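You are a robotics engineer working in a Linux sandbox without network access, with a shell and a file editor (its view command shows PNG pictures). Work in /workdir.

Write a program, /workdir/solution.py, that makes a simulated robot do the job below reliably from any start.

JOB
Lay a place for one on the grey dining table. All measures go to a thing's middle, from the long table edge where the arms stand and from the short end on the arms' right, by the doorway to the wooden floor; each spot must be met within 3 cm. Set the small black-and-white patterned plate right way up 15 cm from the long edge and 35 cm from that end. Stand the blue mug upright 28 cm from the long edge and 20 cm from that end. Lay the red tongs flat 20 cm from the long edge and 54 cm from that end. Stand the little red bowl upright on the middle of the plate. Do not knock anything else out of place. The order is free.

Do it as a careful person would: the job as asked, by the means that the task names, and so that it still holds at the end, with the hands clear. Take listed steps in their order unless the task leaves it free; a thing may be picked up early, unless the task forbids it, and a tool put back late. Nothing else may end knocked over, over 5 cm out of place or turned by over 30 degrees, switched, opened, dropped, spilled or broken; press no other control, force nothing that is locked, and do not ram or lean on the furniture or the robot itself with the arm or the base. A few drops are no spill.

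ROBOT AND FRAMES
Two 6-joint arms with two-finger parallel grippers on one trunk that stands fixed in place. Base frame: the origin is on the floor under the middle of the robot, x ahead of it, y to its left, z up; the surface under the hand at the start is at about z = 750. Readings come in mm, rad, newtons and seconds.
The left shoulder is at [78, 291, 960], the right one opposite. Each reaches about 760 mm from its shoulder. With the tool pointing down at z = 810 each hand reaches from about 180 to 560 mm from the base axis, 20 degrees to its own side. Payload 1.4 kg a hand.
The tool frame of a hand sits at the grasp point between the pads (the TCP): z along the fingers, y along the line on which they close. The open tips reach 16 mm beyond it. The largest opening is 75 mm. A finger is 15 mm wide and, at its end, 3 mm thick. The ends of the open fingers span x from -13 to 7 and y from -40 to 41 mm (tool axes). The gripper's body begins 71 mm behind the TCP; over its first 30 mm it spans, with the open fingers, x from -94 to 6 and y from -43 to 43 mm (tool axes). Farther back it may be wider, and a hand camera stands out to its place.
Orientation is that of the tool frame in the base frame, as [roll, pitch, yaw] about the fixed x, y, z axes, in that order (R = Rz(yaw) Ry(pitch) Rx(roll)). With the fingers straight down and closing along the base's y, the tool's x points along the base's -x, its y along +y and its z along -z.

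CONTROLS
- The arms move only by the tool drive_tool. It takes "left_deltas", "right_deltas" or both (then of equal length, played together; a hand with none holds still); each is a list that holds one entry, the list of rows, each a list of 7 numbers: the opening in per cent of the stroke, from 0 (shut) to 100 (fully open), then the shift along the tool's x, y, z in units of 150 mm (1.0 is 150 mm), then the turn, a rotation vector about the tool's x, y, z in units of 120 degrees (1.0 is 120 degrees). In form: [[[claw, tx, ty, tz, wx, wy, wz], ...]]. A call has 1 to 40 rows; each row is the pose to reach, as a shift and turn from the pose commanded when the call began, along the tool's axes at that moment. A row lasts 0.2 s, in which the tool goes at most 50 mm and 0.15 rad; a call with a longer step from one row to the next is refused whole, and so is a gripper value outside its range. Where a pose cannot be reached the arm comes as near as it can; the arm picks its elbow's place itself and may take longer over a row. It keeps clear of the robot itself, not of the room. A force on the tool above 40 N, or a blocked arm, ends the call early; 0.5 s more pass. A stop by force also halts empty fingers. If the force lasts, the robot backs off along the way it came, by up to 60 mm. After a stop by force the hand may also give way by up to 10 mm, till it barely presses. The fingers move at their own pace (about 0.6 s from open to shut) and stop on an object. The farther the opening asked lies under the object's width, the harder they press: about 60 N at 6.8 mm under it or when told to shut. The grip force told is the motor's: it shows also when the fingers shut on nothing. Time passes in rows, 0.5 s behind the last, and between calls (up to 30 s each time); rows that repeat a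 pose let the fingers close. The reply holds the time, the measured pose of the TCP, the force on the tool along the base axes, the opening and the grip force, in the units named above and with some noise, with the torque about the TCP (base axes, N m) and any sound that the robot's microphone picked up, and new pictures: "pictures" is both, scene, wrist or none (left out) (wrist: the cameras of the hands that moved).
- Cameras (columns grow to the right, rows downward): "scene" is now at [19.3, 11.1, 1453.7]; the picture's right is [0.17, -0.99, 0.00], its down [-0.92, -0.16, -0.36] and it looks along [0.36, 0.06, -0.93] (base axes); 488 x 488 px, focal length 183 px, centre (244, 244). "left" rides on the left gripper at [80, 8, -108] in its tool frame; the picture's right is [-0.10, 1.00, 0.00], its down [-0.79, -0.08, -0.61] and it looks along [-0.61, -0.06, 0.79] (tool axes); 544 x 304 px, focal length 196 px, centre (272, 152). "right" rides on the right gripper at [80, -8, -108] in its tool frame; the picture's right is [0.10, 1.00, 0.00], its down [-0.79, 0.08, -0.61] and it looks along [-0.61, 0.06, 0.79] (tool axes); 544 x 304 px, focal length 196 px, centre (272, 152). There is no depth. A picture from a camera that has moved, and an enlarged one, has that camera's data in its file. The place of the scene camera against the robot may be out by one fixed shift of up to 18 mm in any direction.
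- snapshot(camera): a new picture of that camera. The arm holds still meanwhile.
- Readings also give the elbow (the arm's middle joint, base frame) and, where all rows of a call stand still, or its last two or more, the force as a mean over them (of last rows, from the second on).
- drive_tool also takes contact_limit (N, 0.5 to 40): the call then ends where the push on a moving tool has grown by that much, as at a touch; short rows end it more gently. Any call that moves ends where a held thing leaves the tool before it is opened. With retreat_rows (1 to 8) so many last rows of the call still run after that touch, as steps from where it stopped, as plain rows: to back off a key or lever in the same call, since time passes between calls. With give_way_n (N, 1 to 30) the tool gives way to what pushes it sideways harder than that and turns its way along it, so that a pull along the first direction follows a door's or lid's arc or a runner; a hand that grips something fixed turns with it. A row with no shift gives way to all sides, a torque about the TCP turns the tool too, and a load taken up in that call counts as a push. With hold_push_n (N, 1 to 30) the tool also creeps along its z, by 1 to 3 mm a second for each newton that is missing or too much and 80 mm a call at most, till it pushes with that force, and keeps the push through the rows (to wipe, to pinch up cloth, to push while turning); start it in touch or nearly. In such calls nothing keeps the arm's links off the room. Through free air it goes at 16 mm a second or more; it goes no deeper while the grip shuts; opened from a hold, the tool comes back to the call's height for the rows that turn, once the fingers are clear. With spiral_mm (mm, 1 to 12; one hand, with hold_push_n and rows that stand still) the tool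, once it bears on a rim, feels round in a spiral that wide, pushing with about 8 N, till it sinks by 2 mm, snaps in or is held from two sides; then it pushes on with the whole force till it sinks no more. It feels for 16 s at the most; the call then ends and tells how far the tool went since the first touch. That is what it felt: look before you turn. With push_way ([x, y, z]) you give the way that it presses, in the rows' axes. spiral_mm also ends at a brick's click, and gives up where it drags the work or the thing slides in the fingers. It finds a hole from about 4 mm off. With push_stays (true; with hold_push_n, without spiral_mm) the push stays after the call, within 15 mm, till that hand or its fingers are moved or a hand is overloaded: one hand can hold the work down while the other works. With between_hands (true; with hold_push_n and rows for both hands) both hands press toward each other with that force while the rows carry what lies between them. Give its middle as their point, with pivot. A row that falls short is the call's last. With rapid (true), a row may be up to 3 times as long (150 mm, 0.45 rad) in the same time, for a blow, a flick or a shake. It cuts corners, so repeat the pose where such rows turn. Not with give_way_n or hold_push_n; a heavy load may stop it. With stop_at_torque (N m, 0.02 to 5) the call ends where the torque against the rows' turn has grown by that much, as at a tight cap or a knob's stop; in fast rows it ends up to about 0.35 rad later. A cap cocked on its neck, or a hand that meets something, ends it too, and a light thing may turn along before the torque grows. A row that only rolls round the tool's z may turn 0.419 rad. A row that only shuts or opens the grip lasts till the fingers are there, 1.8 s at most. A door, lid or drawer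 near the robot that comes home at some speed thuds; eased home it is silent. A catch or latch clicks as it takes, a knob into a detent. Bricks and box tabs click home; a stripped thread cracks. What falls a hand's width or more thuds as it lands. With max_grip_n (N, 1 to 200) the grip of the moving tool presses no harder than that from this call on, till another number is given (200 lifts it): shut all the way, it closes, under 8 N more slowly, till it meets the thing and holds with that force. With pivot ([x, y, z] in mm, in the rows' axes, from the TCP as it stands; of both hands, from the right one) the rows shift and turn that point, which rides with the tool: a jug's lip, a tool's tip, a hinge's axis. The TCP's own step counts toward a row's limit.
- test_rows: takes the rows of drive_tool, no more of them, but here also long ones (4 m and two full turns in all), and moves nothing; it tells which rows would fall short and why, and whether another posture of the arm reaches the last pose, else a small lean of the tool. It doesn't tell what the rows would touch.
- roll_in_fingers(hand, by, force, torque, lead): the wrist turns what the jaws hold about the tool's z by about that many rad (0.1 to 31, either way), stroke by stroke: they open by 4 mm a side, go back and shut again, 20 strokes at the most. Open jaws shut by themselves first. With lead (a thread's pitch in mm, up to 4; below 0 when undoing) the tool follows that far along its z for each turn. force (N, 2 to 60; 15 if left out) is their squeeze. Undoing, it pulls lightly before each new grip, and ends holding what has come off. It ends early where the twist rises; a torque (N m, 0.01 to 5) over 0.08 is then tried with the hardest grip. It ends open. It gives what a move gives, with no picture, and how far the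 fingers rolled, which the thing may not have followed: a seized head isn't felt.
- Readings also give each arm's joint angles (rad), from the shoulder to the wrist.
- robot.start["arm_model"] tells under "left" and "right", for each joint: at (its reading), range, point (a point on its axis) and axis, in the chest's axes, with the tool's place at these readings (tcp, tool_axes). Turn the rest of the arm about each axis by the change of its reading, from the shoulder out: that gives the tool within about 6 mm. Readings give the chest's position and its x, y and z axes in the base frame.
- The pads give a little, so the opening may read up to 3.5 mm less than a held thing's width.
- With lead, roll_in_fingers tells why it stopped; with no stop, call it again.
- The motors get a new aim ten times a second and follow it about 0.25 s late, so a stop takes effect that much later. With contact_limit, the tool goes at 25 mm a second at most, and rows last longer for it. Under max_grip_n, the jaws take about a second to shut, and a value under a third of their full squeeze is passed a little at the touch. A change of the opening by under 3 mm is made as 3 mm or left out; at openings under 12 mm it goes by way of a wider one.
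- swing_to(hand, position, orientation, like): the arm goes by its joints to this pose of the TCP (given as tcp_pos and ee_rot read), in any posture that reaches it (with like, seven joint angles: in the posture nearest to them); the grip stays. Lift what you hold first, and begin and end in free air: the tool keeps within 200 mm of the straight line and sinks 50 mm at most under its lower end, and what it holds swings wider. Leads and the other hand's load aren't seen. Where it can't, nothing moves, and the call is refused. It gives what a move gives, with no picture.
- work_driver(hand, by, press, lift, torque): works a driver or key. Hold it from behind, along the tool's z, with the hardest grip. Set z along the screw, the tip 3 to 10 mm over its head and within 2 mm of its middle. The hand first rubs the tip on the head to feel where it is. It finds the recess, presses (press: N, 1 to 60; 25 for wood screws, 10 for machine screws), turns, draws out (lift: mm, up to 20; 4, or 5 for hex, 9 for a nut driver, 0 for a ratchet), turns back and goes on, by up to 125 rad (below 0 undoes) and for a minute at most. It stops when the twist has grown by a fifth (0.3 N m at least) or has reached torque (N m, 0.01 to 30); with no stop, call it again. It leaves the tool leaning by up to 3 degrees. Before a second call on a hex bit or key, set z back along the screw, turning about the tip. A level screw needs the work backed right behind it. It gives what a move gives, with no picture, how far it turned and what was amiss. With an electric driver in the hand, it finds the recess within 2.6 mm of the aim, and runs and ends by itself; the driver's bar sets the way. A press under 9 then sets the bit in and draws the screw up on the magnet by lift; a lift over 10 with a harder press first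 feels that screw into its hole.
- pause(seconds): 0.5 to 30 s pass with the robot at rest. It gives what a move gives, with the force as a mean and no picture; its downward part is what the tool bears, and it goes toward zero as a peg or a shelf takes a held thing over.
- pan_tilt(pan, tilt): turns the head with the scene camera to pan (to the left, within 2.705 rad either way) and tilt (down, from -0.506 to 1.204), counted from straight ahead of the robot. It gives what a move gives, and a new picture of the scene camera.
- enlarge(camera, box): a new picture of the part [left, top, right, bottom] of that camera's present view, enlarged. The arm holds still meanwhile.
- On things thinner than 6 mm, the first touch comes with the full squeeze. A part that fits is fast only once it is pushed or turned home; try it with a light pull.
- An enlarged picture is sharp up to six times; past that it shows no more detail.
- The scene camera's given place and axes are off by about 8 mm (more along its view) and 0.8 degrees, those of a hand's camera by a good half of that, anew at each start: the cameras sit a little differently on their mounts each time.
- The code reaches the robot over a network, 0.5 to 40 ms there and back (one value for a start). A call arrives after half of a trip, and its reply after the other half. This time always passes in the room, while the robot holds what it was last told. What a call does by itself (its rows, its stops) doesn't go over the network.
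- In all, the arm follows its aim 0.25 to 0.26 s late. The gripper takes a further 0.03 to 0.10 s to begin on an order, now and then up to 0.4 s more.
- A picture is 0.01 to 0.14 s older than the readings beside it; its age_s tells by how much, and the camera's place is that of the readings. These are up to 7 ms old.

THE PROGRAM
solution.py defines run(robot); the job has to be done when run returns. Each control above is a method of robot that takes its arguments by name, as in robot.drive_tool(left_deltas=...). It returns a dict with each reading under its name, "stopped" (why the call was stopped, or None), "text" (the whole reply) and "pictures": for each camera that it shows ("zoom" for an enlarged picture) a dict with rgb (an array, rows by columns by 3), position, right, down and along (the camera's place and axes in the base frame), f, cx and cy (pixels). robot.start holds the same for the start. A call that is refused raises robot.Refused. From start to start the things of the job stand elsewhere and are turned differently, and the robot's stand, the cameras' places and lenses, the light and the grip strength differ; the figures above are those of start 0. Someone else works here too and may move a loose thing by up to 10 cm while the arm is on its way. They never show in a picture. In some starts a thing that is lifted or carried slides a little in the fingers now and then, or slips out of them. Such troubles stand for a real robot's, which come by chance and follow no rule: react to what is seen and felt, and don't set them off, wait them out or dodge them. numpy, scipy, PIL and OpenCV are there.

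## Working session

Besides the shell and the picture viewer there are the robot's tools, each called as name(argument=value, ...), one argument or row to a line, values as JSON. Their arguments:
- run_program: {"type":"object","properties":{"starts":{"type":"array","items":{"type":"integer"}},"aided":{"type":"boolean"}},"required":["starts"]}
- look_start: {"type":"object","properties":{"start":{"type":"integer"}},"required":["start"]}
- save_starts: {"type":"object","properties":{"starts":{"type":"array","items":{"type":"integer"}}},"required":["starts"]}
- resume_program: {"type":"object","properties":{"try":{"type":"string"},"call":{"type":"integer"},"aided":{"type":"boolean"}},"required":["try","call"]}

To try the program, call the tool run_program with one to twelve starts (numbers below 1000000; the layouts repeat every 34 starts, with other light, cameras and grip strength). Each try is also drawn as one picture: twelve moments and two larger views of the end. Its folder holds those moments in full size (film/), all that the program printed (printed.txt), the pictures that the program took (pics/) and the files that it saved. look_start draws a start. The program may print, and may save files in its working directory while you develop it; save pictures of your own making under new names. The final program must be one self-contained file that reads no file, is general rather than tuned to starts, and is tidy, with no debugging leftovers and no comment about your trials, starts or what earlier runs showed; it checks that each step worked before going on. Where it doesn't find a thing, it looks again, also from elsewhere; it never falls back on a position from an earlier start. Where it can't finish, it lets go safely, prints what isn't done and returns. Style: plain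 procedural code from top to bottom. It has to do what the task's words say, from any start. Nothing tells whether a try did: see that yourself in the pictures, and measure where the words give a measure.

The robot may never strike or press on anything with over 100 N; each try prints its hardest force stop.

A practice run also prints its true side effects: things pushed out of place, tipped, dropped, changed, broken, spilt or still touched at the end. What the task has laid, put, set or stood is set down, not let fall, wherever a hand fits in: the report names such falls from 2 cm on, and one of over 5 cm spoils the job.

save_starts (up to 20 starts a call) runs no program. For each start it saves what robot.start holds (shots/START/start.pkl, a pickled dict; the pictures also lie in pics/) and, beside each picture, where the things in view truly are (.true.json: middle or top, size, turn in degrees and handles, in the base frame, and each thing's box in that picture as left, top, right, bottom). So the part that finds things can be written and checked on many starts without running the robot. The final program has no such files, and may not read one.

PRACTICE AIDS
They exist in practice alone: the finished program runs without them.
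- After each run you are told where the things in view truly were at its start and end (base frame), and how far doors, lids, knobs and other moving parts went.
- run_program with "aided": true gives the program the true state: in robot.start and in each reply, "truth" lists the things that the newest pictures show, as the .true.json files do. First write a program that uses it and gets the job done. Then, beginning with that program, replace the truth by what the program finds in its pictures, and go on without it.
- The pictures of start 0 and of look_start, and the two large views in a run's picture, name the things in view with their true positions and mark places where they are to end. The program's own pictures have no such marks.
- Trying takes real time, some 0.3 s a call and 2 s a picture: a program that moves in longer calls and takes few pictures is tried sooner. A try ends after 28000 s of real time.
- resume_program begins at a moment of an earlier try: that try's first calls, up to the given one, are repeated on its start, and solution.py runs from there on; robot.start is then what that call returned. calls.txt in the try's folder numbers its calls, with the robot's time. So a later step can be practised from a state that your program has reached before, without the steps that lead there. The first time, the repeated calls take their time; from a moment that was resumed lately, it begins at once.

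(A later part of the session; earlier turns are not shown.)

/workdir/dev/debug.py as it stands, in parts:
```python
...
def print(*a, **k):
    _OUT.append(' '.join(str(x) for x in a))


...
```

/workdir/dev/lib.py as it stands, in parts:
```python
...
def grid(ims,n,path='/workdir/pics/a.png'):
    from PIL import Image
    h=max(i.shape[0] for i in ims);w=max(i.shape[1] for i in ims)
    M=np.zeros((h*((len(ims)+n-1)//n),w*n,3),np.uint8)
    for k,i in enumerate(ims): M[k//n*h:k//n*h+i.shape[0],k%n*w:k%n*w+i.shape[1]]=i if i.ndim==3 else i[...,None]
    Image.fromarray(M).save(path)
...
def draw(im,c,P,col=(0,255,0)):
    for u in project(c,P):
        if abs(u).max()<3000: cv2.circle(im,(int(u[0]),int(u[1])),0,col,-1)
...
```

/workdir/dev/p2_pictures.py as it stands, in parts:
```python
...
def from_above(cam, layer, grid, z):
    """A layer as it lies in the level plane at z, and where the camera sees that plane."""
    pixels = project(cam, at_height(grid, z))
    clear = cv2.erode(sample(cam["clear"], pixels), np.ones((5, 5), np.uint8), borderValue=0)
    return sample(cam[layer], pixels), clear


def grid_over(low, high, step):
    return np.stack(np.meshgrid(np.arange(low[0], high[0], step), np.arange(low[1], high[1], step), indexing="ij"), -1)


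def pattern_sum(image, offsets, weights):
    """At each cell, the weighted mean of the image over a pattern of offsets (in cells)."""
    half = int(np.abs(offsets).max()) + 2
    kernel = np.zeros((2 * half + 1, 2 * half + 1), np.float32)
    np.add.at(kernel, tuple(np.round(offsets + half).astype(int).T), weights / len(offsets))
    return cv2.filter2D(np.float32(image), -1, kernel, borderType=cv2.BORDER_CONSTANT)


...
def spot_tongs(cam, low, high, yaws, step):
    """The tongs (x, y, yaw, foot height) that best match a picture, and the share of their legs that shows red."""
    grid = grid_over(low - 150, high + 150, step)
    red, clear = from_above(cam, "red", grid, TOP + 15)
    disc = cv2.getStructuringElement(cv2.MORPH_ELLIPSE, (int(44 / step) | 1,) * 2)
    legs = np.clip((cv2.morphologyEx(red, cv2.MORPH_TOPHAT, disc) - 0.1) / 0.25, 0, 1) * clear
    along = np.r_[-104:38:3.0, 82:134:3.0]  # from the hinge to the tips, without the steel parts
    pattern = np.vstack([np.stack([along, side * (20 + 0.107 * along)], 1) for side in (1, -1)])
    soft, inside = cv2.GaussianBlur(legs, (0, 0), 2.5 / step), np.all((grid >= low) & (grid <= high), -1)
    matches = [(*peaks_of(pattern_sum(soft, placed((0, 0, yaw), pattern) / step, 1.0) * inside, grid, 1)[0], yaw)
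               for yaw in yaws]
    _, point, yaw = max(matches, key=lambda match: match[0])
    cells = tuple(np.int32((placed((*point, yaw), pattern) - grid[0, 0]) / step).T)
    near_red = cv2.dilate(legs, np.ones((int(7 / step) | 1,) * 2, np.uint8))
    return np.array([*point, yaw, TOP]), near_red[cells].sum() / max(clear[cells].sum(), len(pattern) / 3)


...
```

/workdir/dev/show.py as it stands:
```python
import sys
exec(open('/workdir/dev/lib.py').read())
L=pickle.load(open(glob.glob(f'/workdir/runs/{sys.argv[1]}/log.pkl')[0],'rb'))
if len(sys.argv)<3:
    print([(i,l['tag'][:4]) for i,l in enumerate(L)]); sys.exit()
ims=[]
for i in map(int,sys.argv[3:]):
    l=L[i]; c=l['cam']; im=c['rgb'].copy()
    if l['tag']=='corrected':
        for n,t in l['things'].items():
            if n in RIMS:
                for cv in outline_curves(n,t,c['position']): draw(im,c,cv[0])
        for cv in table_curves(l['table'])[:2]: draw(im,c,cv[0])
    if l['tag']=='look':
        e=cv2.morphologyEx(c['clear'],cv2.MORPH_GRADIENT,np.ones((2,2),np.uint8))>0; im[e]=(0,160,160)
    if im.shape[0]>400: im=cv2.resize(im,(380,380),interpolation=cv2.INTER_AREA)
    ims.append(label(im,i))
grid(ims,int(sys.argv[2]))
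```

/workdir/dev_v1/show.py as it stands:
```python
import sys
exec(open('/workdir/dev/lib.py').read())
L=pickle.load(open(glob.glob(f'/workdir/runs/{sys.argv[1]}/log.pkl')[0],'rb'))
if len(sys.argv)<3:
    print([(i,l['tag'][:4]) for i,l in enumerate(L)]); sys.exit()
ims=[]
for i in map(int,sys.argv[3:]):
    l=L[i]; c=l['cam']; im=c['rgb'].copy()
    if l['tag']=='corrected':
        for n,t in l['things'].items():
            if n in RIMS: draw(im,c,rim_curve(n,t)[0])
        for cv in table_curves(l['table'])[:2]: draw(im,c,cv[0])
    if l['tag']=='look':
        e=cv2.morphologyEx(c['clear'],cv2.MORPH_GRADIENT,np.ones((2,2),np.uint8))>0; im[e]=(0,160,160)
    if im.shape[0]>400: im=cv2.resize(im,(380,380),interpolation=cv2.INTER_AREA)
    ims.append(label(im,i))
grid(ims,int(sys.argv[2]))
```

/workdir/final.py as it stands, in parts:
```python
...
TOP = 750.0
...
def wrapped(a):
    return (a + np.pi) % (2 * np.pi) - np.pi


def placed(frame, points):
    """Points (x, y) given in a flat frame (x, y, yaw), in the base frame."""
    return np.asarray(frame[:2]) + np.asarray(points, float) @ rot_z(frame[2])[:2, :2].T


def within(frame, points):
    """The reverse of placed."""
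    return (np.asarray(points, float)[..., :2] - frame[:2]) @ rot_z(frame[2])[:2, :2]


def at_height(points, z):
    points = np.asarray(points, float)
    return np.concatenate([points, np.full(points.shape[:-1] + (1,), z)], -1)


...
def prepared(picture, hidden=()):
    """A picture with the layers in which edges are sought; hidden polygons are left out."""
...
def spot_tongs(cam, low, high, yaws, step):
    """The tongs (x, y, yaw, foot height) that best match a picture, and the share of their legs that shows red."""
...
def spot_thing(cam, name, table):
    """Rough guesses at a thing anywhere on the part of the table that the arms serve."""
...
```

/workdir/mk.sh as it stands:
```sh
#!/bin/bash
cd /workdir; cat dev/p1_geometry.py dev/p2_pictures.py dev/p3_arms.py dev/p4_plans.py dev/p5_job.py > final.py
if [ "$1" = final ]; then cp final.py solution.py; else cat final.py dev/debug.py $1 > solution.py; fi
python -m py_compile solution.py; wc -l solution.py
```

run_program(
  starts=[2,13,11,10,21,24],
)

```text
start 2: the program ran to its end; ended at 219 s after 151 calls; force stops 0; side effects: none; picture: runs/013_start2/film.png
truly, at the start (base frame, mm): side plate middle [430.0, 50.0, 758.0], turned 0.0 degrees; dining table middle [638.0, 240.0, 375.0], turned 0.0 degrees; mug middle [242.0, -275.0, 797.0], turned 0.0 degrees; tongs middle [394.0, 252.0, 765.0], turned 0.0 degrees; ramekin middle [635.0, -166.0, 773.0], turned 74.0 degrees
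truly, at the end (base frame, mm): side plate middle [321.0, -91.0, 758.0], turned -2.0 degrees; dining table middle [638.0, 240.0, 375.0], turned 0.0 degrees; mug middle [457.0, -241.0, 797.0], turned 3.0 degrees; tongs middle [375.0, 106.0, 765.0], turned 12.0 degrees; ramekin middle [325.0, -92.0, 778.0], turned 112.0 degrees; rag ball middle [386.0, 779.0, 808.0]
tongs: it is no longer there | NOTE hand search left tongs [409.8 177.5   0.3 750. ] | tongs: set down | plate: set down | tongs: set down | mug: set down | bowl: set down | Done. Millimetres off: plate 3, tongs 5, mug 2, bowl 5

start 13: the program ran to its end; ended at 197 s after 132 calls; force stops 0; side effects: none; picture: runs/013_start13/film.png
truly, at the start (base frame, mm): side plate middle [246.0, 143.0, 758.0], turned 94.0 degrees; dining table middle [588.0, 290.0, 375.0], turned 0.0 degrees; mug middle [260.0, -291.0, 797.0], turned 0.0 degrees; tongs middle [326.0, 316.0, 765.0], turned 0.0 degrees; ramekin middle [548.0, 55.0, 773.0], turned -142.0 degrees
truly, at the end (base frame, mm): side plate middle [265.0, -40.0, 758.0], turned 94.0 degrees; dining table middle [588.0, 290.0, 375.0], turned 0.0 degrees; mug middle [409.0, -194.0, 797.0], turned 3.0 degrees; tongs middle [321.0, 161.0, 765.0], turned 16.0 degrees; ramekin middle [264.0, -35.0, 778.0], turned 154.0 degrees; rag ball middle [336.0, 829.0, 808.0]
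tongs: set down | plate: set down | tongs: set down | mug: set down | bowl: set down | Done. Millimetres off: plate 5, tongs 3, mug 4, bowl 5

start 11: the program ran to its end; ended at 215 s after 144 calls; force stops 0; side effects: none; picture: runs/013_start11/film.png
truly, at the start (base frame, mm): side plate middle [426.0, 193.0, 758.0], turned 178.0 degrees; dining table middle [738.0, 390.0, 375.0], turned 0.0 degrees; mug middle [326.0, -173.0, 797.0], turned 0.0 degrees; tongs middle [405.0, 336.0, 765.0], turned 0.0 degrees; ramekin middle [696.0, 4.0, 773.0], turned 110.0 degrees
truly, at the end (base frame, mm): side plate middle [423.0, 65.0, 758.0], turned 179.0 degrees; dining table middle [738.0, 390.0, 375.0], turned 0.0 degrees; mug middle [557.0, -93.0, 797.0], turned -19.0 degrees; tongs middle [472.0, 264.0, 765.0], turned 1.0 degrees; ramekin middle [426.0, 62.0, 778.0], turned 102.0 degrees; left sliding door middle [28.0, -687.0, 1085.0], slid to 0.0 (shut 775.0, open 0.0)
truly, parts that move: left sliding door slides from 775 (shut) to 0 (open) mm: 0 at the start, 0 to 0 on the way, 0 at the end
tongs: set down | plate: set down | tongs: set down | mug: set down | bowl: it is out of reach | bowl: set down | Done. Millimetres off: plate 1, tongs 4, mug 5, bowl 5

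start 10: the program ran to its end; ended at 210 s after 142 calls; force stops 0; side effects: none; picture: runs/013_start10/film.png
truly, at the start (base frame, mm): side plate middle [430.0, 50.0, 758.0], turned 0.0 degrees; dining table middle [638.0, 240.0, 375.0], turned 0.0 degrees; mug middle [364.0, -298.0, 797.0], turned 0.0 degrees; tongs middle [464.0, 184.0, 765.0], turned 0.0 degrees; ramekin middle [610.0, -5.0, 773.0], turned 177.0 degrees
truly, at the end (base frame, mm): side plate middle [321.0, -93.0, 758.0], turned 0.0 degrees; dining table middle [638.0, 240.0, 375.0], turned 0.0 degrees; mug middle [454.0, -244.0, 797.0], turned -5.0 degrees; tongs middle [378.0, 109.0, 765.0], turned 1.0 degrees; ramekin middle [324.0, -89.0, 778.0], turned -179.0 degrees; rag ball middle [386.0, 779.0, 808.0]
tongs: it is no longer there | tongs: set down | plate: set down | tongs: set down | mug: set down | bowl: set down | Done. Millimetres off: plate 3, tongs 4, mug 6, bowl 5

start 21: the program ran to its end; ended at 212 s after 145 calls; force stops 0; side effects: none; picture: runs/013_start21/film.png
truly, at the start (base frame, mm): side plate middle [376.0, 130.0, 758.0], turned 89.0 degrees; dining table middle [588.0, 290.0, 375.0], turned 0.0 degrees; mug middle [252.0, -212.0, 797.0], turned 0.0 degrees; tongs middle [456.0, 345.0, 765.0], turned 0.0 degrees; ramekin middle [610.0, -60.0, 773.0], turned -116.0 degrees
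truly, at the end (base frame, mm): side plate middle [266.0, -42.0, 758.0], turned 58.0 degrees; dining table middle [588.0, 290.0, 375.0], turned 0.0 degrees; mug middle [402.0, -193.0, 797.0], turned -5.0 degrees; tongs middle [315.0, 156.0, 765.0], turned 14.0 degrees; ramekin middle [268.0, -44.0, 778.0], turned -54.0 degrees; rag ball middle [336.0, 829.0, 808.0]
tongs: set down | plate: it is no longer there | plate: set down | tongs: set down | mug: set down | bowl: set down | Done. Millimetres off: plate 4, tongs 6, mug 7, bowl 3

start 24: the program ran to its end; ended at 159 s after 109 calls; force stops 0; side effects: none; picture: runs/013_start24/film.png
truly, at the start (base frame, mm): side plate middle [400.0, 74.0, 758.0], turned -179.0 degrees; dining table middle [688.0, 290.0, 375.0], turned 0.0 degrees; mug middle [446.0, -240.0, 797.0], turned 0.0 degrees; tongs middle [564.0, 292.0, 765.0], turned 0.0 degrees; ramekin middle [666.0, -18.0, 773.0], turned 17.0 degrees
truly, at the end (base frame, mm): side plate middle [369.0, -44.0, 758.0], turned 163.0 degrees; dining table middle [688.0, 290.0, 375.0], turned 0.0 degrees; mug middle [506.0, -195.0, 797.0], turned -1.0 degrees; tongs middle [419.0, 155.0, 765.0], turned -1.0 degrees; ramekin middle [373.0, -37.0, 778.0], turned 18.0 degrees
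plate: set down | tongs: set down | mug: set down | bowl: set down | Done. Millimetres off: plate 3, tongs 4, mug 5, bowl 9
```

```bash
cd /workdir; grep -h parked runs/013_start2/trace.txt | head -5; grep -n -E "^survey|^PLAN|NOTE|look" runs/013_start2/trace.txt | head -12 | cut -c1-200; python dev/show.py 013_start2 | cut -c1-600;  awk '/PLAN bowl/{f=1} f' runs/013_start11/trace.txt | cut -c1-210 | head -50
```

```text
   parked r [-0.3  0.   0.3  0.  -0.4 -0.2] sag [-1.1  0.   0.5 -0.2 -0.9 -0.8]
   parked l [ 0.1  0.6 -0.6  0.  -0.1 -0.2] sag [ 0.3  0.6 -0.5 -0.3  0.  -0.3]
   parked l [0.2 0.6 0.2 0.  0.1 0.1] sag [ 0.3  0.6  0.5 -0.4  0.1  0. ]
   parked l [-0.2  0.5 -0.1  0.1  0.3 -0.1] sag [-0.2  0.3 -0.8 -0.2  0.3 -0.5]
   parked l [ 0.   0.5  0.   0.   0.  -0.1] sag [ 0.2  0.9  0.  -0.3  0.  -0. ]
6:survey {'plate': array([261. , 489.1,   0. ]), 'tongs': array([221. , 683.3,  -1. ]), 'mug': array([ 65. , 163.9,   0. ]), 'bowl': array([466.3, 273.9,   0. ])}
9:PLAN tongs left lean 15 from [409.3 238.5  -0.  750. ] to [407.6 382.2  -0.  750. ] n=8
12:  look 11
16:  look 13
27:  look 21
31:NOTE hand search left tongs [409.8 177.5   0.3 750. ]
32:survey {'plate': array([261. , 489.2,   0. ]), 'mug': array([ 65.1, 163.9,   0. ]), 'bowl': array([466.3, 273.8,   0. ]), 'tongs': array([220.5, 621.1,  17. ])}
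33:PLAN tongs left lean 0 from [409.8 177.5   0.3 750. ] to [406.9 337.2   0.3 750. ] n=8
36:  look 24
40:  look 26
45:  look 28
50:  look 30
[(0, 'head'), (1, 'head'), (2, 'head'), (3, 'head'), (4, 'head'), (5, 'head'), (6, 'head'), (7, 'head'), (8, 'surv'), (9, 'corr'), (10, 'corr'), (11, 'look'), (12, 'corr'), (13, 'look'), (14, 'corr'), (15, 'head'), (16, 'head'), (17, 'head'), (18, 'head'), (19, 'head'), (20, 'head'), (21, 'look'), (22, 'corr'), (23, 'surv'), (24, 'look'), (25, 'corr'), (26, 'look'), (27, 'corr'), (28, 'look'), (29, 'corr'), (30, 'look'), (31, 'corr'), (32, 'head'), (33, 'head'), (34, 'head'), (35, 'head'), (36, 'surv'), (37, 'look'), (38, 'corr'), (39, 'look'), (40, 'corr'), (41, 'look'), (42, 'corr'), (43, 'l
PLAN bowl left lean 57 from [694.   16.7   0.  750. ] to [421.7  78.1  -0.  754. ] n=14
   drive l t=156.3 n=21 tcp=[543.6  41.6 942.6] lag=[ 0.3 -0.1  1.2 -1.8  0.4  0.4] F=[-6.   2.7 -1.7] gap=39.8 gf=0.0  
   drive l t=157.1 n=1 tcp=[543.6  41.6 942.6] lag=[ 0.3 -0.1  1.2 -1.8  0.4  0.4] F=[-7.1  2.7 -1.3] gap=39.8 gf=0.0 {'pictures': 'wrist'} 
  look 63
  errors l [-0.3 -0.1  0.1 -4.  -0.3  0.9] [-3.3 17.1  1.2] hits [ 0 21  7 10  7  0 21 12 21  8  8 32 28] of [ 0 30 24 24  8  8 30 24 24  8  8 51 29] strain 10.3 tcp [538.5  45.  940.5]
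   drive l t=160.0 n=11 tcp=[658.   -2.6 854.7] lag=[ 0.2  0.6 -1.   0.4  0.3  0.2] F=[ 8.8 -4.1  1. ] gap=39.8 gf=0.0  
   drive l t=161.3 n=4 tcp=[656.2  -1.8 850.1] lag=[ 0.2  0.6 -1.6  0.4  0.3  0.2] F=[ 8.  -3.8  0.3] gap=39.8 gf=0.2  
   drive l t=162.8 n=5 tcp=[656.    0.2 855.8] lag=[ 0.1 -0.7 -0.2  0.3  0.4  0.2] F=[ 8.1 -3.4 -1.1] gap=39.8 gf=0.1  
   drive l t=168.4 n=25 tcp=[ 233.8  481.8 1037.2] lag=[ 0.1  0.6 -0.7 -0.1 -0.1  0.2] F=[-1.3 -1.6 -2.9] gap=74.8 gf=0.0  
   parked l [ 0.   0.3 -0.2 -0.1  0.2  0.2] sag [-0.1  1.2 -1.2 -0.4  0.3  0.5]
bowl: it is out of reach
survey {'plate': array([150.6, 351.4,  -0.3]), 'tongs': array([195.9, 540.9,   0.7]), 'mug': array([275.2, 197.4, -20. ]), 'bowl': array([423.2, 291.2,   0. ])}
PLAN bowl left lean 61 from [694.   16.6   0.  750. ] to [421.7  78.2  -0.  754. ] n=14
   drive l t=174.0 n=20 tcp=[578.5 101.2 942.1] lag=[ 0.1  0.9 -0.7 -0.4 -0.3 -0.1] F=[-5.7  1.8 -1.1] gap=39.8 gf=0.1  
   drive l t=174.7 n=1 tcp=[578.5 101.2 942.1] lag=[ 0.1  0.9 -0.7 -0.4 -0.3 -0.1] F=[-6.5  2.3 -0.9] gap=39.8 gf=0.0 {'pictures': 'wrist'} 
  look 70
  errors l [-0.4 -0.1  0.1 -4.1 -0.4  0.8] [-3.1 14.7  1. ] hits [ 0 20 10  2  0  3 26 16 20  8  8 24 37] of [ 0 26 20  2  0  8 30 24 24  8  8 42 45] strain 2.1 tcp [578.4  98.5 942. ]
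   drive l t=177.9 n=12 tcp=[705.8  61.2 860.8] lag=[ 0.1  1.  -0.2 -0.1 -0.3 -0.1] F=[ 2.5 -1.5  1.8] gap=39.8 gf=0.1  
   drive l t=178.6 n=1 tcp=[705.8  61.2 860.8] lag=[ 0.1  1.  -0.2 -0.1 -0.3 -0.1] F=[ 0.1 -0.4  1.2] gap=39.8 gf=0.0 {'pictures': 'wrist'} 
  look 72
  errors l [-0.4  0.3  0.1 -4.2 -0.5  0.7] [-4.2 14.9  0.6] hits [ 0  0  0  0  0  0 24 10  0  3  3 26 39] of [ 0  0  0  0  0  0 30 24  0  5  7 36 43] strain 3.7 tcp [703.1  61.2 858.1]
  sight bowl [0.2 0.  0.  0. ] 41 66
   drive l t=180.4 n=6 tcp=[699.1  57.8 820.3] lag=[-0.2  0.5  0.4 -1.2  0.1  0.1] F=[-5.1  1.6  1.4] gap=39.8 gf=0.1  
   drive l t=181.1 n=1 tcp=[699.1  57.8 820.3] lag=[-0.2  0.5  0.4 -1.2  0.1  0.1] F=[-4.4  2.4 -0.3] gap=39.8 gf=0.1 {'pictures': 'wrist'} 
  look 74
  errors l [-0.3  0.2  0.1 -4.1 -0.6  0.7] [-2.  16.   0.7] hits [ 0  0  0  0  0  0 26 11 12  7  0  9 34] of [ 0  0  0  0  0  0 30 24 24  8  8 37 43] strain 4.5 tcp [702.3  59.5 821. ]
  sight bowl [-1.4 -0.2  0.   0. ] 56 94
   drive l t=182.5 n=4 tcp=[698.5  59.2 817.4] lag=[-0.2 -1.   0.   0.1 -0.3 -0.2] F=[10.  -3.2 -2. ] gap=39.8 gf=0.0  
   drive l t=184.0 n=5 tcp=[699.7  57.8 826. ] lag=[-0.3 -1.1 -0.5  0.2 -0.1 -0.2] F=[ 2.6 -1.2 -2.1] gap=39.8 gf=0.1  
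   drive l t=185.9 n=7 tcp=[700.6  55.5 801.8] lag=[-0.1  1.  -0.3  0.  -0.3 -0.1] F=[-0.7  0.3  1.4] gap=39.8 gf=0.0  
   drive l t=186.7 n=1 tcp=[700.6  55.5 801.8] lag=[-0.1  1.  -0.3  0.  -0.3 -0.1] F=[-0.5  0.3  1.5] gap=39.8 gf=0.0 {'pictures': 'wrist'} 
  look 76
  errors l [-0.3  0.2  0.1 -4.  -0.6  0.6] [-1.2 16.5  1.4] hits [ 0  0  0  0  0  0 17  6  8  7  0  5 34] of [ 0  0  0  0  0  0 25 21 24  8  8 37 43] strain 1.3 tcp [702.   56.4 802.4]
  sight bowl [-1.   0.2  0.   0. ] 9 54
   drive l t=188.2 n=5 tcp=[700.4  55.9 795.6] lag=[-0.1  1.   0.   0.   0.2  0.2] F=[ 2.3 -0.1  1.2] gap=39.8 gf=0.0  
   drive l t=190.0 n=4 tcp=[700.8  54.  794.5] lag=[-0.1  0.6  0.4  0.2 -0.4  0.3] F=[-3.6  1.5  2.7] gap=6.9 gf=51.9  
   drive l t=191.9 n=7 tcp=[694.1  61.4 803. ] lag=[-0.1 -2.8 -0.3 -2.  -0.3 -0.6] F=[ 1.1 -0.5 -4.8] gap=6.9 gf=51.6  
   drive l t=193.6 n=6 tcp=[700.4  55.8 829.9] lag=[-0.1 -2.5 -0.4 -2.6  0.1 -0.2] F=[ 6.  -1.9 -3. ] gap=6.9 gf=52.0  
   drive l t=194.9 n=4 tcp=[702.2  58.1 831.3] lag=[-0.  -1.1 -0.4 -2.1 -0.  -0.7] F=[-4.1  2.3 -1.8] gap=6.9 gf=52.0  
   drive l t=196.2 n=4 tcp=[699.3  55.5 827.7] lag=[ 0.  -0.8 -0.3 -1.9  0.2 -0.4] F=[-1.8 -0.2 -2.7] gap=6.9 gf=51.9  
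   drive l t=200.6 n=19 tcp=[430.2 122.2 828.8] lag=[-0.3 -1.2 -0.5 -2.1 -0.4 -0.7] F=[ 3.3 -0.8 -3.5] gap=6.9 gf=51.6  
   drive l t=202.9 n=9 tcp=[431.1 116.  800.8] lag=[-0.1 -0.2 -0.7 -2.5  0.3 -0.4] F=[-1.6  1.5  0.4] gap=6.9 gf=52.0  
   drive l t=204.4 n=5 tcp=[432.5 118.4 798.6] lag=[ 0.   1.2  0.6 -0.7 -1.1  0.3] F=[-1.2 -0.9  4.8] gap=6.9 gf=52.2  
   drive l t=205.9 n=4 tcp=[432.7 120.4 797.1] lag=[ 0.1  0.9  0.6 -0.6 -0.2  0.3] F=[-0.4 -1.1  3.2] gap=39.9 gf=0.1  
   drive l t=208.2 n=9 tcp=[434.8 123.2 854.7] lag=[ 0.  -0.8 -0.4  0.4 -0.2 -0.1] F=[-0.5  0.3 -2.7] gap=39.9 gf=0.1  
   drive l t=210.0 n=6 tcp=[434.4 121.7 925.5] lag=[-0.4 -0.7 -0.8  1.   0.1 -0.6] F=[ 0.6  0.9 -3.4] gap=39.9 gf=0.0  
   drive l t=214.5 n=20 tcp=[ 238.9  481.3 1039.8] lag=[ 0.3  0.4 -0.7  0.2  0.2  0.4] F=[-0.1 -0.7 -0.1] gap=74.9 gf=0.0  
   parked l [ 0.   0.1  0.2 -0.2  0.1  0.2] sag [ 0.1  1.  -0.3 -0.1 -0.2  0.1]
bowl: set down
survey {'plate': array([150.6, 351.2,  -0.3]), 'tongs': array([195.9, 540.9,   0.7]), 'mug': array([275.2, 197.4, -20. ]), 'bowl': array([154.5, 348.9,  -0.3])}
```

```bash
cd /workdir; cat > dev/t1.py <<'E'
exec(open('/workdir/dev/lib.py').read())
def prep(c):
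    p=prepared(c); p['clear']=c['clear']; return p
L=pickle.load(open('/workdir/runs/013_start2/log.pkl','rb')); tb=L[8]['table']
ov=prep(L[17]['cam']); g=spot_thing(ov,'tongs',tb)[0]; print(g,np.degrees(g[2]))
c=prep(L[18]['cam']); t,red=spot_tongs(c,g[:2]-16,g[:2]+16,g[2]+np.radians(np.arange(-6,6.1,1)),1.0); print(t,np.degrees(t[2]),red)
along = np.r_[-104:38:3.0, 82:134:3.0]; pattern = np.vstack([np.stack([along, side * (20 + 0.107 * along)], 1) for side in (1, -1)])
ims=[]
for cc,tt in ((ov,g),(c,t)):
    im=cc['rgb'].copy(); draw(im,cc,at_height(placed(tt,pattern),765)); ims.append(im)
ims.append(np.uint8(np.clip(ov['red']*400,0,255)))
grid(ims,3)
E
python dev/t1.py
```

```text
[ 594.3 -223.    -1.9  750. ] -108.0
[ 596.3 -220.    -1.9  750. ] -108.0 0.3875062248923562
```

View /workdir/pics/a.png

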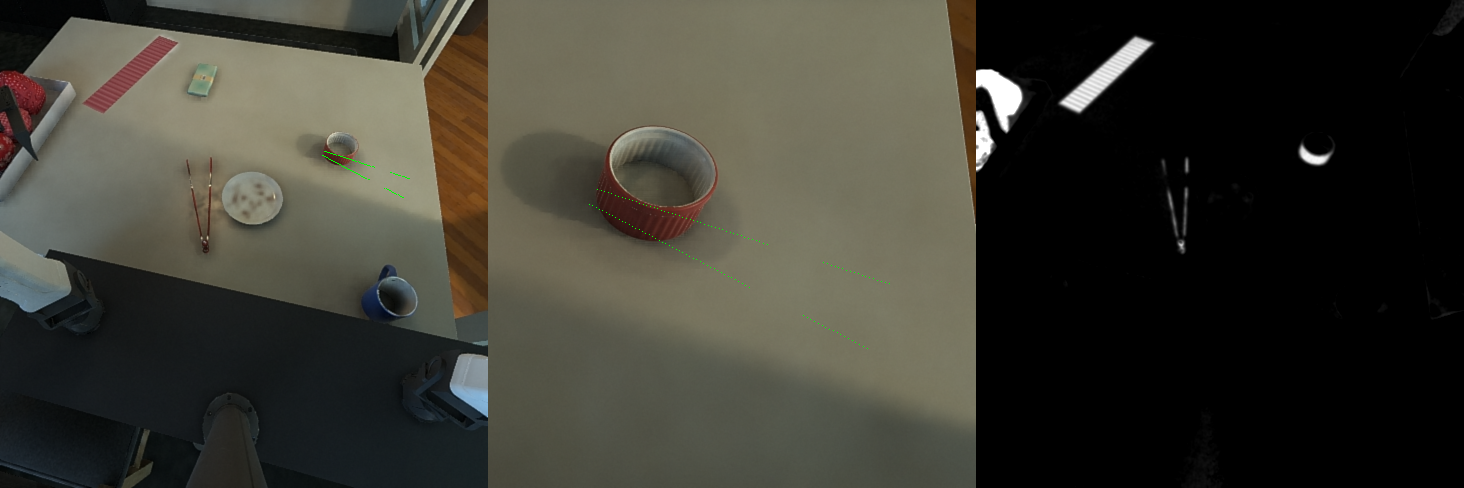

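```bash
cd /workdir; python - <<'E'
p='/workdir/dev/p2_pictures.py'; s=open(p).read()
s=s.replace("legs = np.clip((cv2.morphologyEx(red, cv2.MORPH_TOPHAT, disc) - 0.1) / 0.25, 0, 1) * clear","legs = np.clip(4 * step * cv2.morphologyEx(red, cv2.MORPH_TOPHAT, disc) - 0.4, 0, 1) * clear")
open(p,'w').write(s)
E
cat > dev/t1.py <<'E'
exec(open('/workdir/dev/lib.py').read())
def prep(c):
    p=prepared(c); p['clear']=c['clear']; return p
def scores(cam,tb,true,gain,blur):
    corners = placed(tb, [(0, 0), (700, 0), (700, 980), (0, 980)]); low, high = corners.min(0), corners.max(0); step=2.5
    grid = grid_over(low - 150, high + 150, step)
    red, clear = from_above(cam, "red", grid, TOP + 15)
    disc = cv2.getStructuringElement(cv2.MORPH_ELLIPSE, (int(44 / step) | 1,) * 2)
    legs = np.clip(gain * cv2.morphologyEx(red, cv2.MORPH_TOPHAT, disc) - 0.4, 0, 1) * clear
    along = np.r_[-104:38:3.0, 82:134:3.0]
    pattern = np.vstack([np.stack([along, side * (20 + 0.107 * along)], 1) for side in (1, -1)])
    soft, inside = cv2.GaussianBlur(legs, (0, 0), blur / step), np.all((grid >= low) & (grid <= high), -1)
    near=np.linalg.norm(grid-true[:2],axis=-1)<14; a=b=0; w=None
    for yaw in np.radians(np.arange(-180,180,4)):
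        S=pattern_sum(soft, placed((0, 0, yaw), pattern) / step, 1.0) * inside
        ok=near*(abs(wrapped(yaw-true[2]))<0.1)
        a=max(a,(S*ok).max()); F=S*(np.linalg.norm(grid-true[:2],axis=-1)>40) if abs(wrapped(yaw-true[2]))<0.3 else S
        if F.max()>b: b=F.max(); w=(within(tb,grid[np.unravel_index(F.argmax(),F.shape)])-within(tb,true),np.degrees(yaw-true[2]).round())
    return f'{a:.2f}/{b:.2f} {w[0].round()} {w[1]}'
for f in sorted(glob.glob('/workdir/runs/01[03]_start*'))[::2]+['/workdir/runs/013_start2']:
    L=pickle.load(open(f+'/log.pkl','rb'))
    for i in (3,) if f[-10:]!='013_start2' else (3,17):
        sv=[l for l in L[i:] if l['tag']=='survey'][0]; c=prep(L[i]['cam'])
        print(f[-10:],[scores(c,sv['table'],sv['things']['tongs'],g,2.5) for g in (4,10,20)])
E
python dev/t1.py
```

```text
010_start0 ['0.97/0.59 [-40.  -2.] 0.0', '0.99/0.73 [-40.  -2.] 0.0', '1.00/0.80 [-40.  -2.] 0.0']
10_start11 ['0.93/0.47 [ -5. -40.] -12.0', '0.99/0.63 [-42.  -0.] 0.0', '1.00/0.74 [-40.  -3.] 0.0']
10_start18 ['0.84/0.45 [ -4. -40.] -12.0', '0.97/0.61 [-41.  -0.] 0.0', '0.99/0.72 [-41.  -0.] 0.0']
10_start20 ['0.81/0.43 [ -1. -41.] -12.0', '0.97/0.57 [-41.  -1.] 0.0', '0.99/0.70 [-41.  -1.] 0.0']
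10_start27 ['0.84/0.45 [ -4. -41.] -12.0', '0.97/0.60 [-41.  -1.] 0.0', '0.99/0.72 [-41.  -1.] 0.0']
010_start6 ['0.85/0.44 [ -2. -41.] -12.0', '0.97/0.62 [-40.  -1.] 0.0', '0.99/0.73 [-40.  -1.] 0.0']
13_start10 ['0.60/0.36 [-13. -38.] -12.0', '0.92/0.49 [-40.  -1.] 0.0', '0.98/0.65 [-40.  -1.] 0.0']
13_start13 ['0.91/0.46 [ -3. -40.] -12.0', '0.98/0.58 [-41.  -0.] 0.0', '0.99/0.65 [-41.  -0.] 0.0']
13_start21 ['0.92/0.47 [ -3. -40.] -12.0', '0.99/0.67 [-41.  -0.] 0.0', '1.00/0.77 [-41.  -0.] 0.0']
013_start2 ['0.81/0.42 [ -9. -39.] -11.0', '0.96/0.60 [-40.   0.] 1.0', '0.99/0.71 [-40.   0.] 1.0']
013_start2 ['0.22/0.28 [ 191. -397.] -125.0', '0.72/0.38 [-28.  -6.] -193.0', '0.89/0.52 [-38. -14.] 3.0']
```

```bash
cd /workdir; ./mk.sh
```

```text
1217 solution.py
```

run_program(
  starts=[39,42,48,49,50,51,53,57,59,63,64,67],
)

```text
start 39: the program ran to its end; ended at 180 s after 122 calls; force stops 0; side effects: none; picture: runs/014_start39/film.png
truly, at the start (base frame, mm): side plate middle [399.0, 138.0, 758.0], turned -180.0 degrees; dining table middle [688.0, 340.0, 375.0], turned 0.0 degrees; mug middle [485.0, -284.0, 797.0], turned 0.0 degrees; tongs middle [515.0, 362.0, 765.0], turned 0.0 degrees; ramekin middle [579.0, -15.0, 773.0], turned -102.0 degrees
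truly, at the end (base frame, mm): side plate middle [368.0, 12.0, 758.0], turned -179.0 degrees; dining table middle [688.0, 340.0, 375.0], turned 0.0 degrees; mug middle [501.0, -142.0, 797.0], turned -1.0 degrees; tongs middle [425.0, 206.0, 765.0], turned -1.0 degrees; ramekin middle [369.0, 14.0, 778.0], turned -105.0 degrees
plate: set down | tongs: set down | mug: set down | bowl: it is no longer there | bowl: set down | Done. Millimetres off: plate 3, tongs 1, mug 8, bowl 3

start 42: the program ran to its end; ended at 232 s after 160 calls; force stops 0; side effects: none; picture: runs/014_start42/film.png
truly, at the start (base frame, mm): side plate middle [430.0, 100.0, 758.0], turned 0.0 degrees; dining table middle [638.0, 290.0, 375.0], turned 0.0 degrees; mug middle [390.0, -304.0, 797.0], turned 0.0 degrees; tongs middle [334.0, 348.0, 765.0], turned 0.0 degrees; ramekin middle [581.0, -62.0, 773.0], turned -175.0 degrees
truly, at the end (base frame, mm): side plate middle [322.0, -38.0, 758.0], turned -2.0 degrees; dining table middle [638.0, 290.0, 375.0], turned 0.0 degrees; mug middle [451.0, -191.0, 797.0], turned -21.0 degrees; tongs middle [370.0, 166.0, 765.0], turned 15.0 degrees; ramekin middle [320.0, -40.0, 778.0], turned -133.0 degrees
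tongs: set down | plate: set down | tongs: set down | mug: set down | mug: set down | bowl: set down | Done. Millimetres off: plate 3, tongs 3, mug 7, bowl 3

start 48: the program ran to its end; ended at 167 s after 114 calls; force stops 0; side effects: none; picture: runs/014_start48/film.png
truly, at the start (base frame, mm): side plate middle [430.0, 100.0, 758.0], turned 0.0 degrees; dining table middle [638.0, 290.0, 375.0], turned 0.0 degrees; mug middle [340.0, -321.0, 797.0], turned 0.0 degrees; tongs middle [455.0, 367.0, 765.0], turned 0.0 degrees; ramekin middle [594.0, -75.0, 773.0], turned 99.0 degrees
truly, at the end (base frame, mm): side plate middle [324.0, -42.0, 758.0], turned -36.0 degrees; dining table middle [638.0, 290.0, 375.0], turned 0.0 degrees; mug middle [454.0, -192.0, 797.0], turned -8.0 degrees; tongs middle [374.0, 159.0, 765.0], turned -1.0 degrees; ramekin middle [327.0, -42.0, 778.0], turned 144.0 degrees
plate: set down | tongs: set down | mug: set down | bowl: set down | Done. Millimetres off: plate 6, tongs 1, mug 5, bowl 3

start 49: the program ran to its end; ended at 260 s after 175 calls; force stops 0; side effects: none; picture: runs/014_start49/film.png
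truly, at the start (base frame, mm): side plate middle [403.0, 146.0, 758.0], turned -90.0 degrees; dining table middle [638.0, 340.0, 375.0], turned 0.0 degrees; mug middle [354.0, -195.0, 797.0], turned 0.0 degrees; tongs middle [434.0, 377.0, 765.0], turned 0.0 degrees; ramekin middle [620.0, 58.0, 773.0], turned 50.0 degrees
truly, at the end (base frame, mm): side plate middle [326.0, 5.0, 758.0], turned -114.0 degrees; dining table middle [638.0, 340.0, 375.0], turned 0.0 degrees; mug middle [453.0, -152.0, 797.0], turned -13.0 degrees; tongs middle [377.0, 206.0, 765.0], turned -15.0 degrees; ramekin middle [322.0, 3.0, 778.0], turned 22.0 degrees
tongs: it is no longer there | plate: set down | tongs: set down | mug: set down | bowl: stopped in row 7 (left hand): the held thing left the tool; the commanded pose is now the measured one | bowl: set down | bowl: set down | Done. Millimetres off: plate 7, tongs 1, mug 11, bowl 4

start 50: the program ran to its end; ended at 219 s after 148 calls; force stops 0; side effects: none; picture: runs/014_start50/film.png
truly, at the start (base frame, mm): side plate middle [417.0, 116.0, 758.0], turned 98.0 degrees; dining table middle [638.0, 290.0, 375.0], turned 0.0 degrees; mug middle [354.0, -203.0, 797.0], turned 0.0 degrees; tongs middle [444.0, 281.0, 765.0], turned 0.0 degrees; ramekin middle [586.0, -31.0, 773.0], turned -55.0 degrees
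truly, at the end (base frame, mm): side plate middle [324.0, -40.0, 758.0], turned 98.0 degrees; dining table middle [638.0, 290.0, 375.0], turned 0.0 degrees; mug middle [454.0, -190.0, 797.0], turned -2.0 degrees; tongs middle [373.0, 160.0, 765.0], turned -2.0 degrees; ramekin middle [320.0, -46.0, 778.0], turned -45.0 degrees
tongs: it is no longer there | tongs: set down | plate: set down | tongs: set down | mug: set down | bowl: set down | Done. Millimetres off: plate 4, tongs 2, mug 4, bowl 7

start 51: the program ran to its end; ended at 164 s after 111 calls; force stops 0; side effects: none; picture: runs/014_start51/film.png
truly, at the start (base frame, mm): side plate middle [430.0, 100.0, 758.0], turned 0.0 degrees; dining table middle [638.0, 290.0, 375.0], turned 0.0 degrees; mug middle [374.0, -237.0, 797.0], turned 0.0 degrees; tongs middle [466.0, 363.0, 765.0], turned 0.0 degrees; ramekin middle [612.0, 8.0, 773.0], turned -161.0 degrees
truly, at the end (base frame, mm): side plate middle [324.0, -43.0, 758.0], turned -36.0 degrees; dining table middle [638.0, 290.0, 375.0], turned 0.0 degrees; mug middle [456.0, -193.0, 797.0], turned -2.0 degrees; tongs middle [375.0, 155.0, 765.0], turned -2.0 degrees; ramekin middle [325.0, -44.0, 778.0], turned -153.0 degrees
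plate: set down | tongs: set down | mug: set down | bowl: set down | Done. Millimetres off: plate 5, tongs 2, mug 4, bowl 2

start 53: the program ran to its end; ended at 206 s after 136 calls; force stops 0; side effects: none; picture: runs/014_start53/film.png
truly, at the start (base frame, mm): side plate middle [315.0, 152.0, 758.0], turned 7.0 degrees; dining table middle [638.0, 340.0, 375.0], turned 0.0 degrees; mug middle [285.0, -174.0, 797.0], turned 0.0 degrees; tongs middle [429.0, 451.0, 765.0], turned 0.0 degrees; ramekin middle [626.0, 40.0, 773.0], turned -112.0 degrees
truly, at the end (base frame, mm): side plate middle [318.0, 5.0, 758.0], turned 6.0 degrees; dining table middle [638.0, 340.0, 375.0], turned 0.0 degrees; mug middle [458.0, -138.0, 797.0], turned -4.0 degrees; tongs middle [370.0, 209.0, 765.0], turned 1.0 degrees; ramekin middle [321.0, 3.0, 778.0], turned -136.0 degrees
tongs: set down | plate: set down | tongs: set down | mug: set down | bowl: set down | Done. Millimetres off: plate 7, tongs 4, mug 3, bowl 4

start 57: the program ran to its end; ended at 166 s after 110 calls; force stops 0; side effects: none; picture: runs/014_start57/film.png
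truly, at the start (base frame, mm): side plate middle [480.0, 100.0, 758.0], turned 0.0 degrees; dining table middle [688.0, 290.0, 375.0], turned 0.0 degrees; mug middle [312.0, -298.0, 797.0], turned 0.0 degrees; tongs middle [422.0, 348.0, 765.0], turned 0.0 degrees; ramekin middle [651.0, -36.0, 773.0], turned -30.0 degrees; rag ball middle [436.0, 829.0, 808.0]; rag ball middle [547.0, 823.0, 803.0]; scrap dish middle [540.0, 840.0, 775.0], turned 0.0 degrees
truly, at the end (base frame, mm): side plate middle [378.0, -44.0, 758.0], turned -29.0 degrees; dining table middle [688.0, 290.0, 375.0], turned 0.0 degrees; mug middle [509.0, -198.0, 797.0], turned -9.0 degrees; tongs middle [426.0, 156.0, 765.0], turned 1.0 degrees; ramekin middle [381.0, -38.0, 778.0], turned -30.0 degrees
plate: set down | tongs: set down | mug: set down | bowl: set down | Done. Millimetres off: plate 5, tongs 0, mug 7, bowl 7

start 59: the program ran to its end; ended at 156 s after 105 calls; force stops 0; side effects: none; picture: runs/014_start59/film.png
truly, at the start (base frame, mm): side plate middle [430.0, 50.0, 758.0], turned 0.0 degrees; dining table middle [638.0, 240.0, 375.0], turned 0.0 degrees; mug middle [347.0, -398.0, 797.0], turned 0.0 degrees; tongs middle [365.0, 339.0, 765.0], turned 0.0 degrees; ramekin middle [622.0, -137.0, 773.0], turned -71.0 degrees; rag ball middle [386.0, 779.0, 808.0]; rag ball middle [497.0, 773.0, 803.0]
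truly, at the end (base frame, mm): side plate middle [316.0, -96.0, 758.0], turned -27.0 degrees; dining table middle [638.0, 240.0, 375.0], turned 0.0 degrees; mug middle [458.0, -237.0, 797.0], turned -4.0 degrees; tongs middle [376.0, 108.0, 765.0], turned 1.0 degrees; ramekin middle [319.0, -97.0, 778.0], turned -23.0 degrees; rag ball middle [386.0, 779.0, 808.0]
plate: set down | tongs: set down | mug: set down | bowl: set down | Done. Millimetres off: plate 6, tongs 3, mug 4, bowl 4

start 63: the program ran to its end; ended at 197 s after 130 calls; force stops 0; side effects: none; picture: runs/014_start63/film.png
truly, at the start (base frame, mm): side plate middle [344.0, 95.0, 758.0], turned -96.0 degrees; dining table middle [588.0, 290.0, 375.0], turned 0.0 degrees; mug middle [243.0, -214.0, 797.0], turned 0.0 degrees; tongs middle [375.0, 266.0, 765.0], turned 0.0 degrees; ramekin middle [537.0, -102.0, 773.0], turned 90.0 degrees
truly, at the end (base frame, mm): side plate middle [269.0, -39.0, 758.0], turned -96.0 degrees; dining table middle [588.0, 290.0, 375.0], turned 0.0 degrees; mug middle [405.0, -198.0, 797.0], turned -12.0 degrees; tongs middle [323.0, 159.0, 765.0], turned 15.0 degrees; ramekin middle [268.0, -37.0, 778.0], turned 157.0 degrees; rag ball middle [336.0, 829.0, 808.0]
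tongs: set down | plate: set down | tongs: set down | mug: set down | bowl: set down | Done. Millimetres off: plate 2, tongs 1, mug 7, bowl 1

start 64: the program ran to its end; ended at 205 s after 132 calls; force stops 0; side effects: none; picture: runs/014_start64/film.png
truly, at the start (base frame, mm): side plate middle [405.0, 142.0, 758.0], turned -173.0 degrees; dining table middle [688.0, 340.0, 375.0], turned 0.0 degrees; mug middle [391.0, -275.0, 797.0], turned 0.0 degrees; tongs middle [505.0, 366.0, 765.0], turned 0.0 degrees; ramekin middle [625.0, 102.0, 773.0], turned 175.0 degrees
truly, at the end (base frame, mm): side plate middle [376.0, 2.0, 758.0], turned -171.0 degrees; dining table middle [688.0, 340.0, 375.0], turned 0.0 degrees; mug middle [508.0, -145.0, 797.0], turned -2.0 degrees; tongs middle [429.0, 200.0, 765.0], turned -14.0 degrees; ramekin middle [374.0, 6.0, 778.0], turned 178.0 degrees
tongs: set down | plate: set down | tongs: set down | mug: set down | bowl: set down | Done. Millimetres off: plate 4, tongs 2, mug 4, bowl 4

start 67: the program ran to its end; ended at 178 s after 125 calls; force stops 0; side effects: none; picture: runs/014_start67/film.png
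truly, at the start (base frame, mm): side plate middle [411.0, 107.0, 758.0], turned 92.0 degrees; dining table middle [638.0, 290.0, 375.0], turned 0.0 degrees; mug middle [412.0, -331.0, 797.0], turned 0.0 degrees; tongs middle [416.0, 380.0, 765.0], turned 0.0 degrees; ramekin middle [592.0, -155.0, 773.0], turned 178.0 degrees
truly, at the end (base frame, mm): side plate middle [320.0, -31.0, 758.0], turned 104.0 degrees; dining table middle [638.0, 290.0, 375.0], turned 0.0 degrees; mug middle [453.0, -193.0, 797.0], turned -7.0 degrees; tongs middle [372.0, 161.0, 765.0], turned -2.0 degrees; ramekin middle [318.0, -36.0, 778.0], turned 176.0 degrees
plate: set down | tongs: set down | mug: it is no longer there | mug: set down | bowl: set down | Done. Millimetres off: plate 6, tongs 1, mug 6, bowl 5
```

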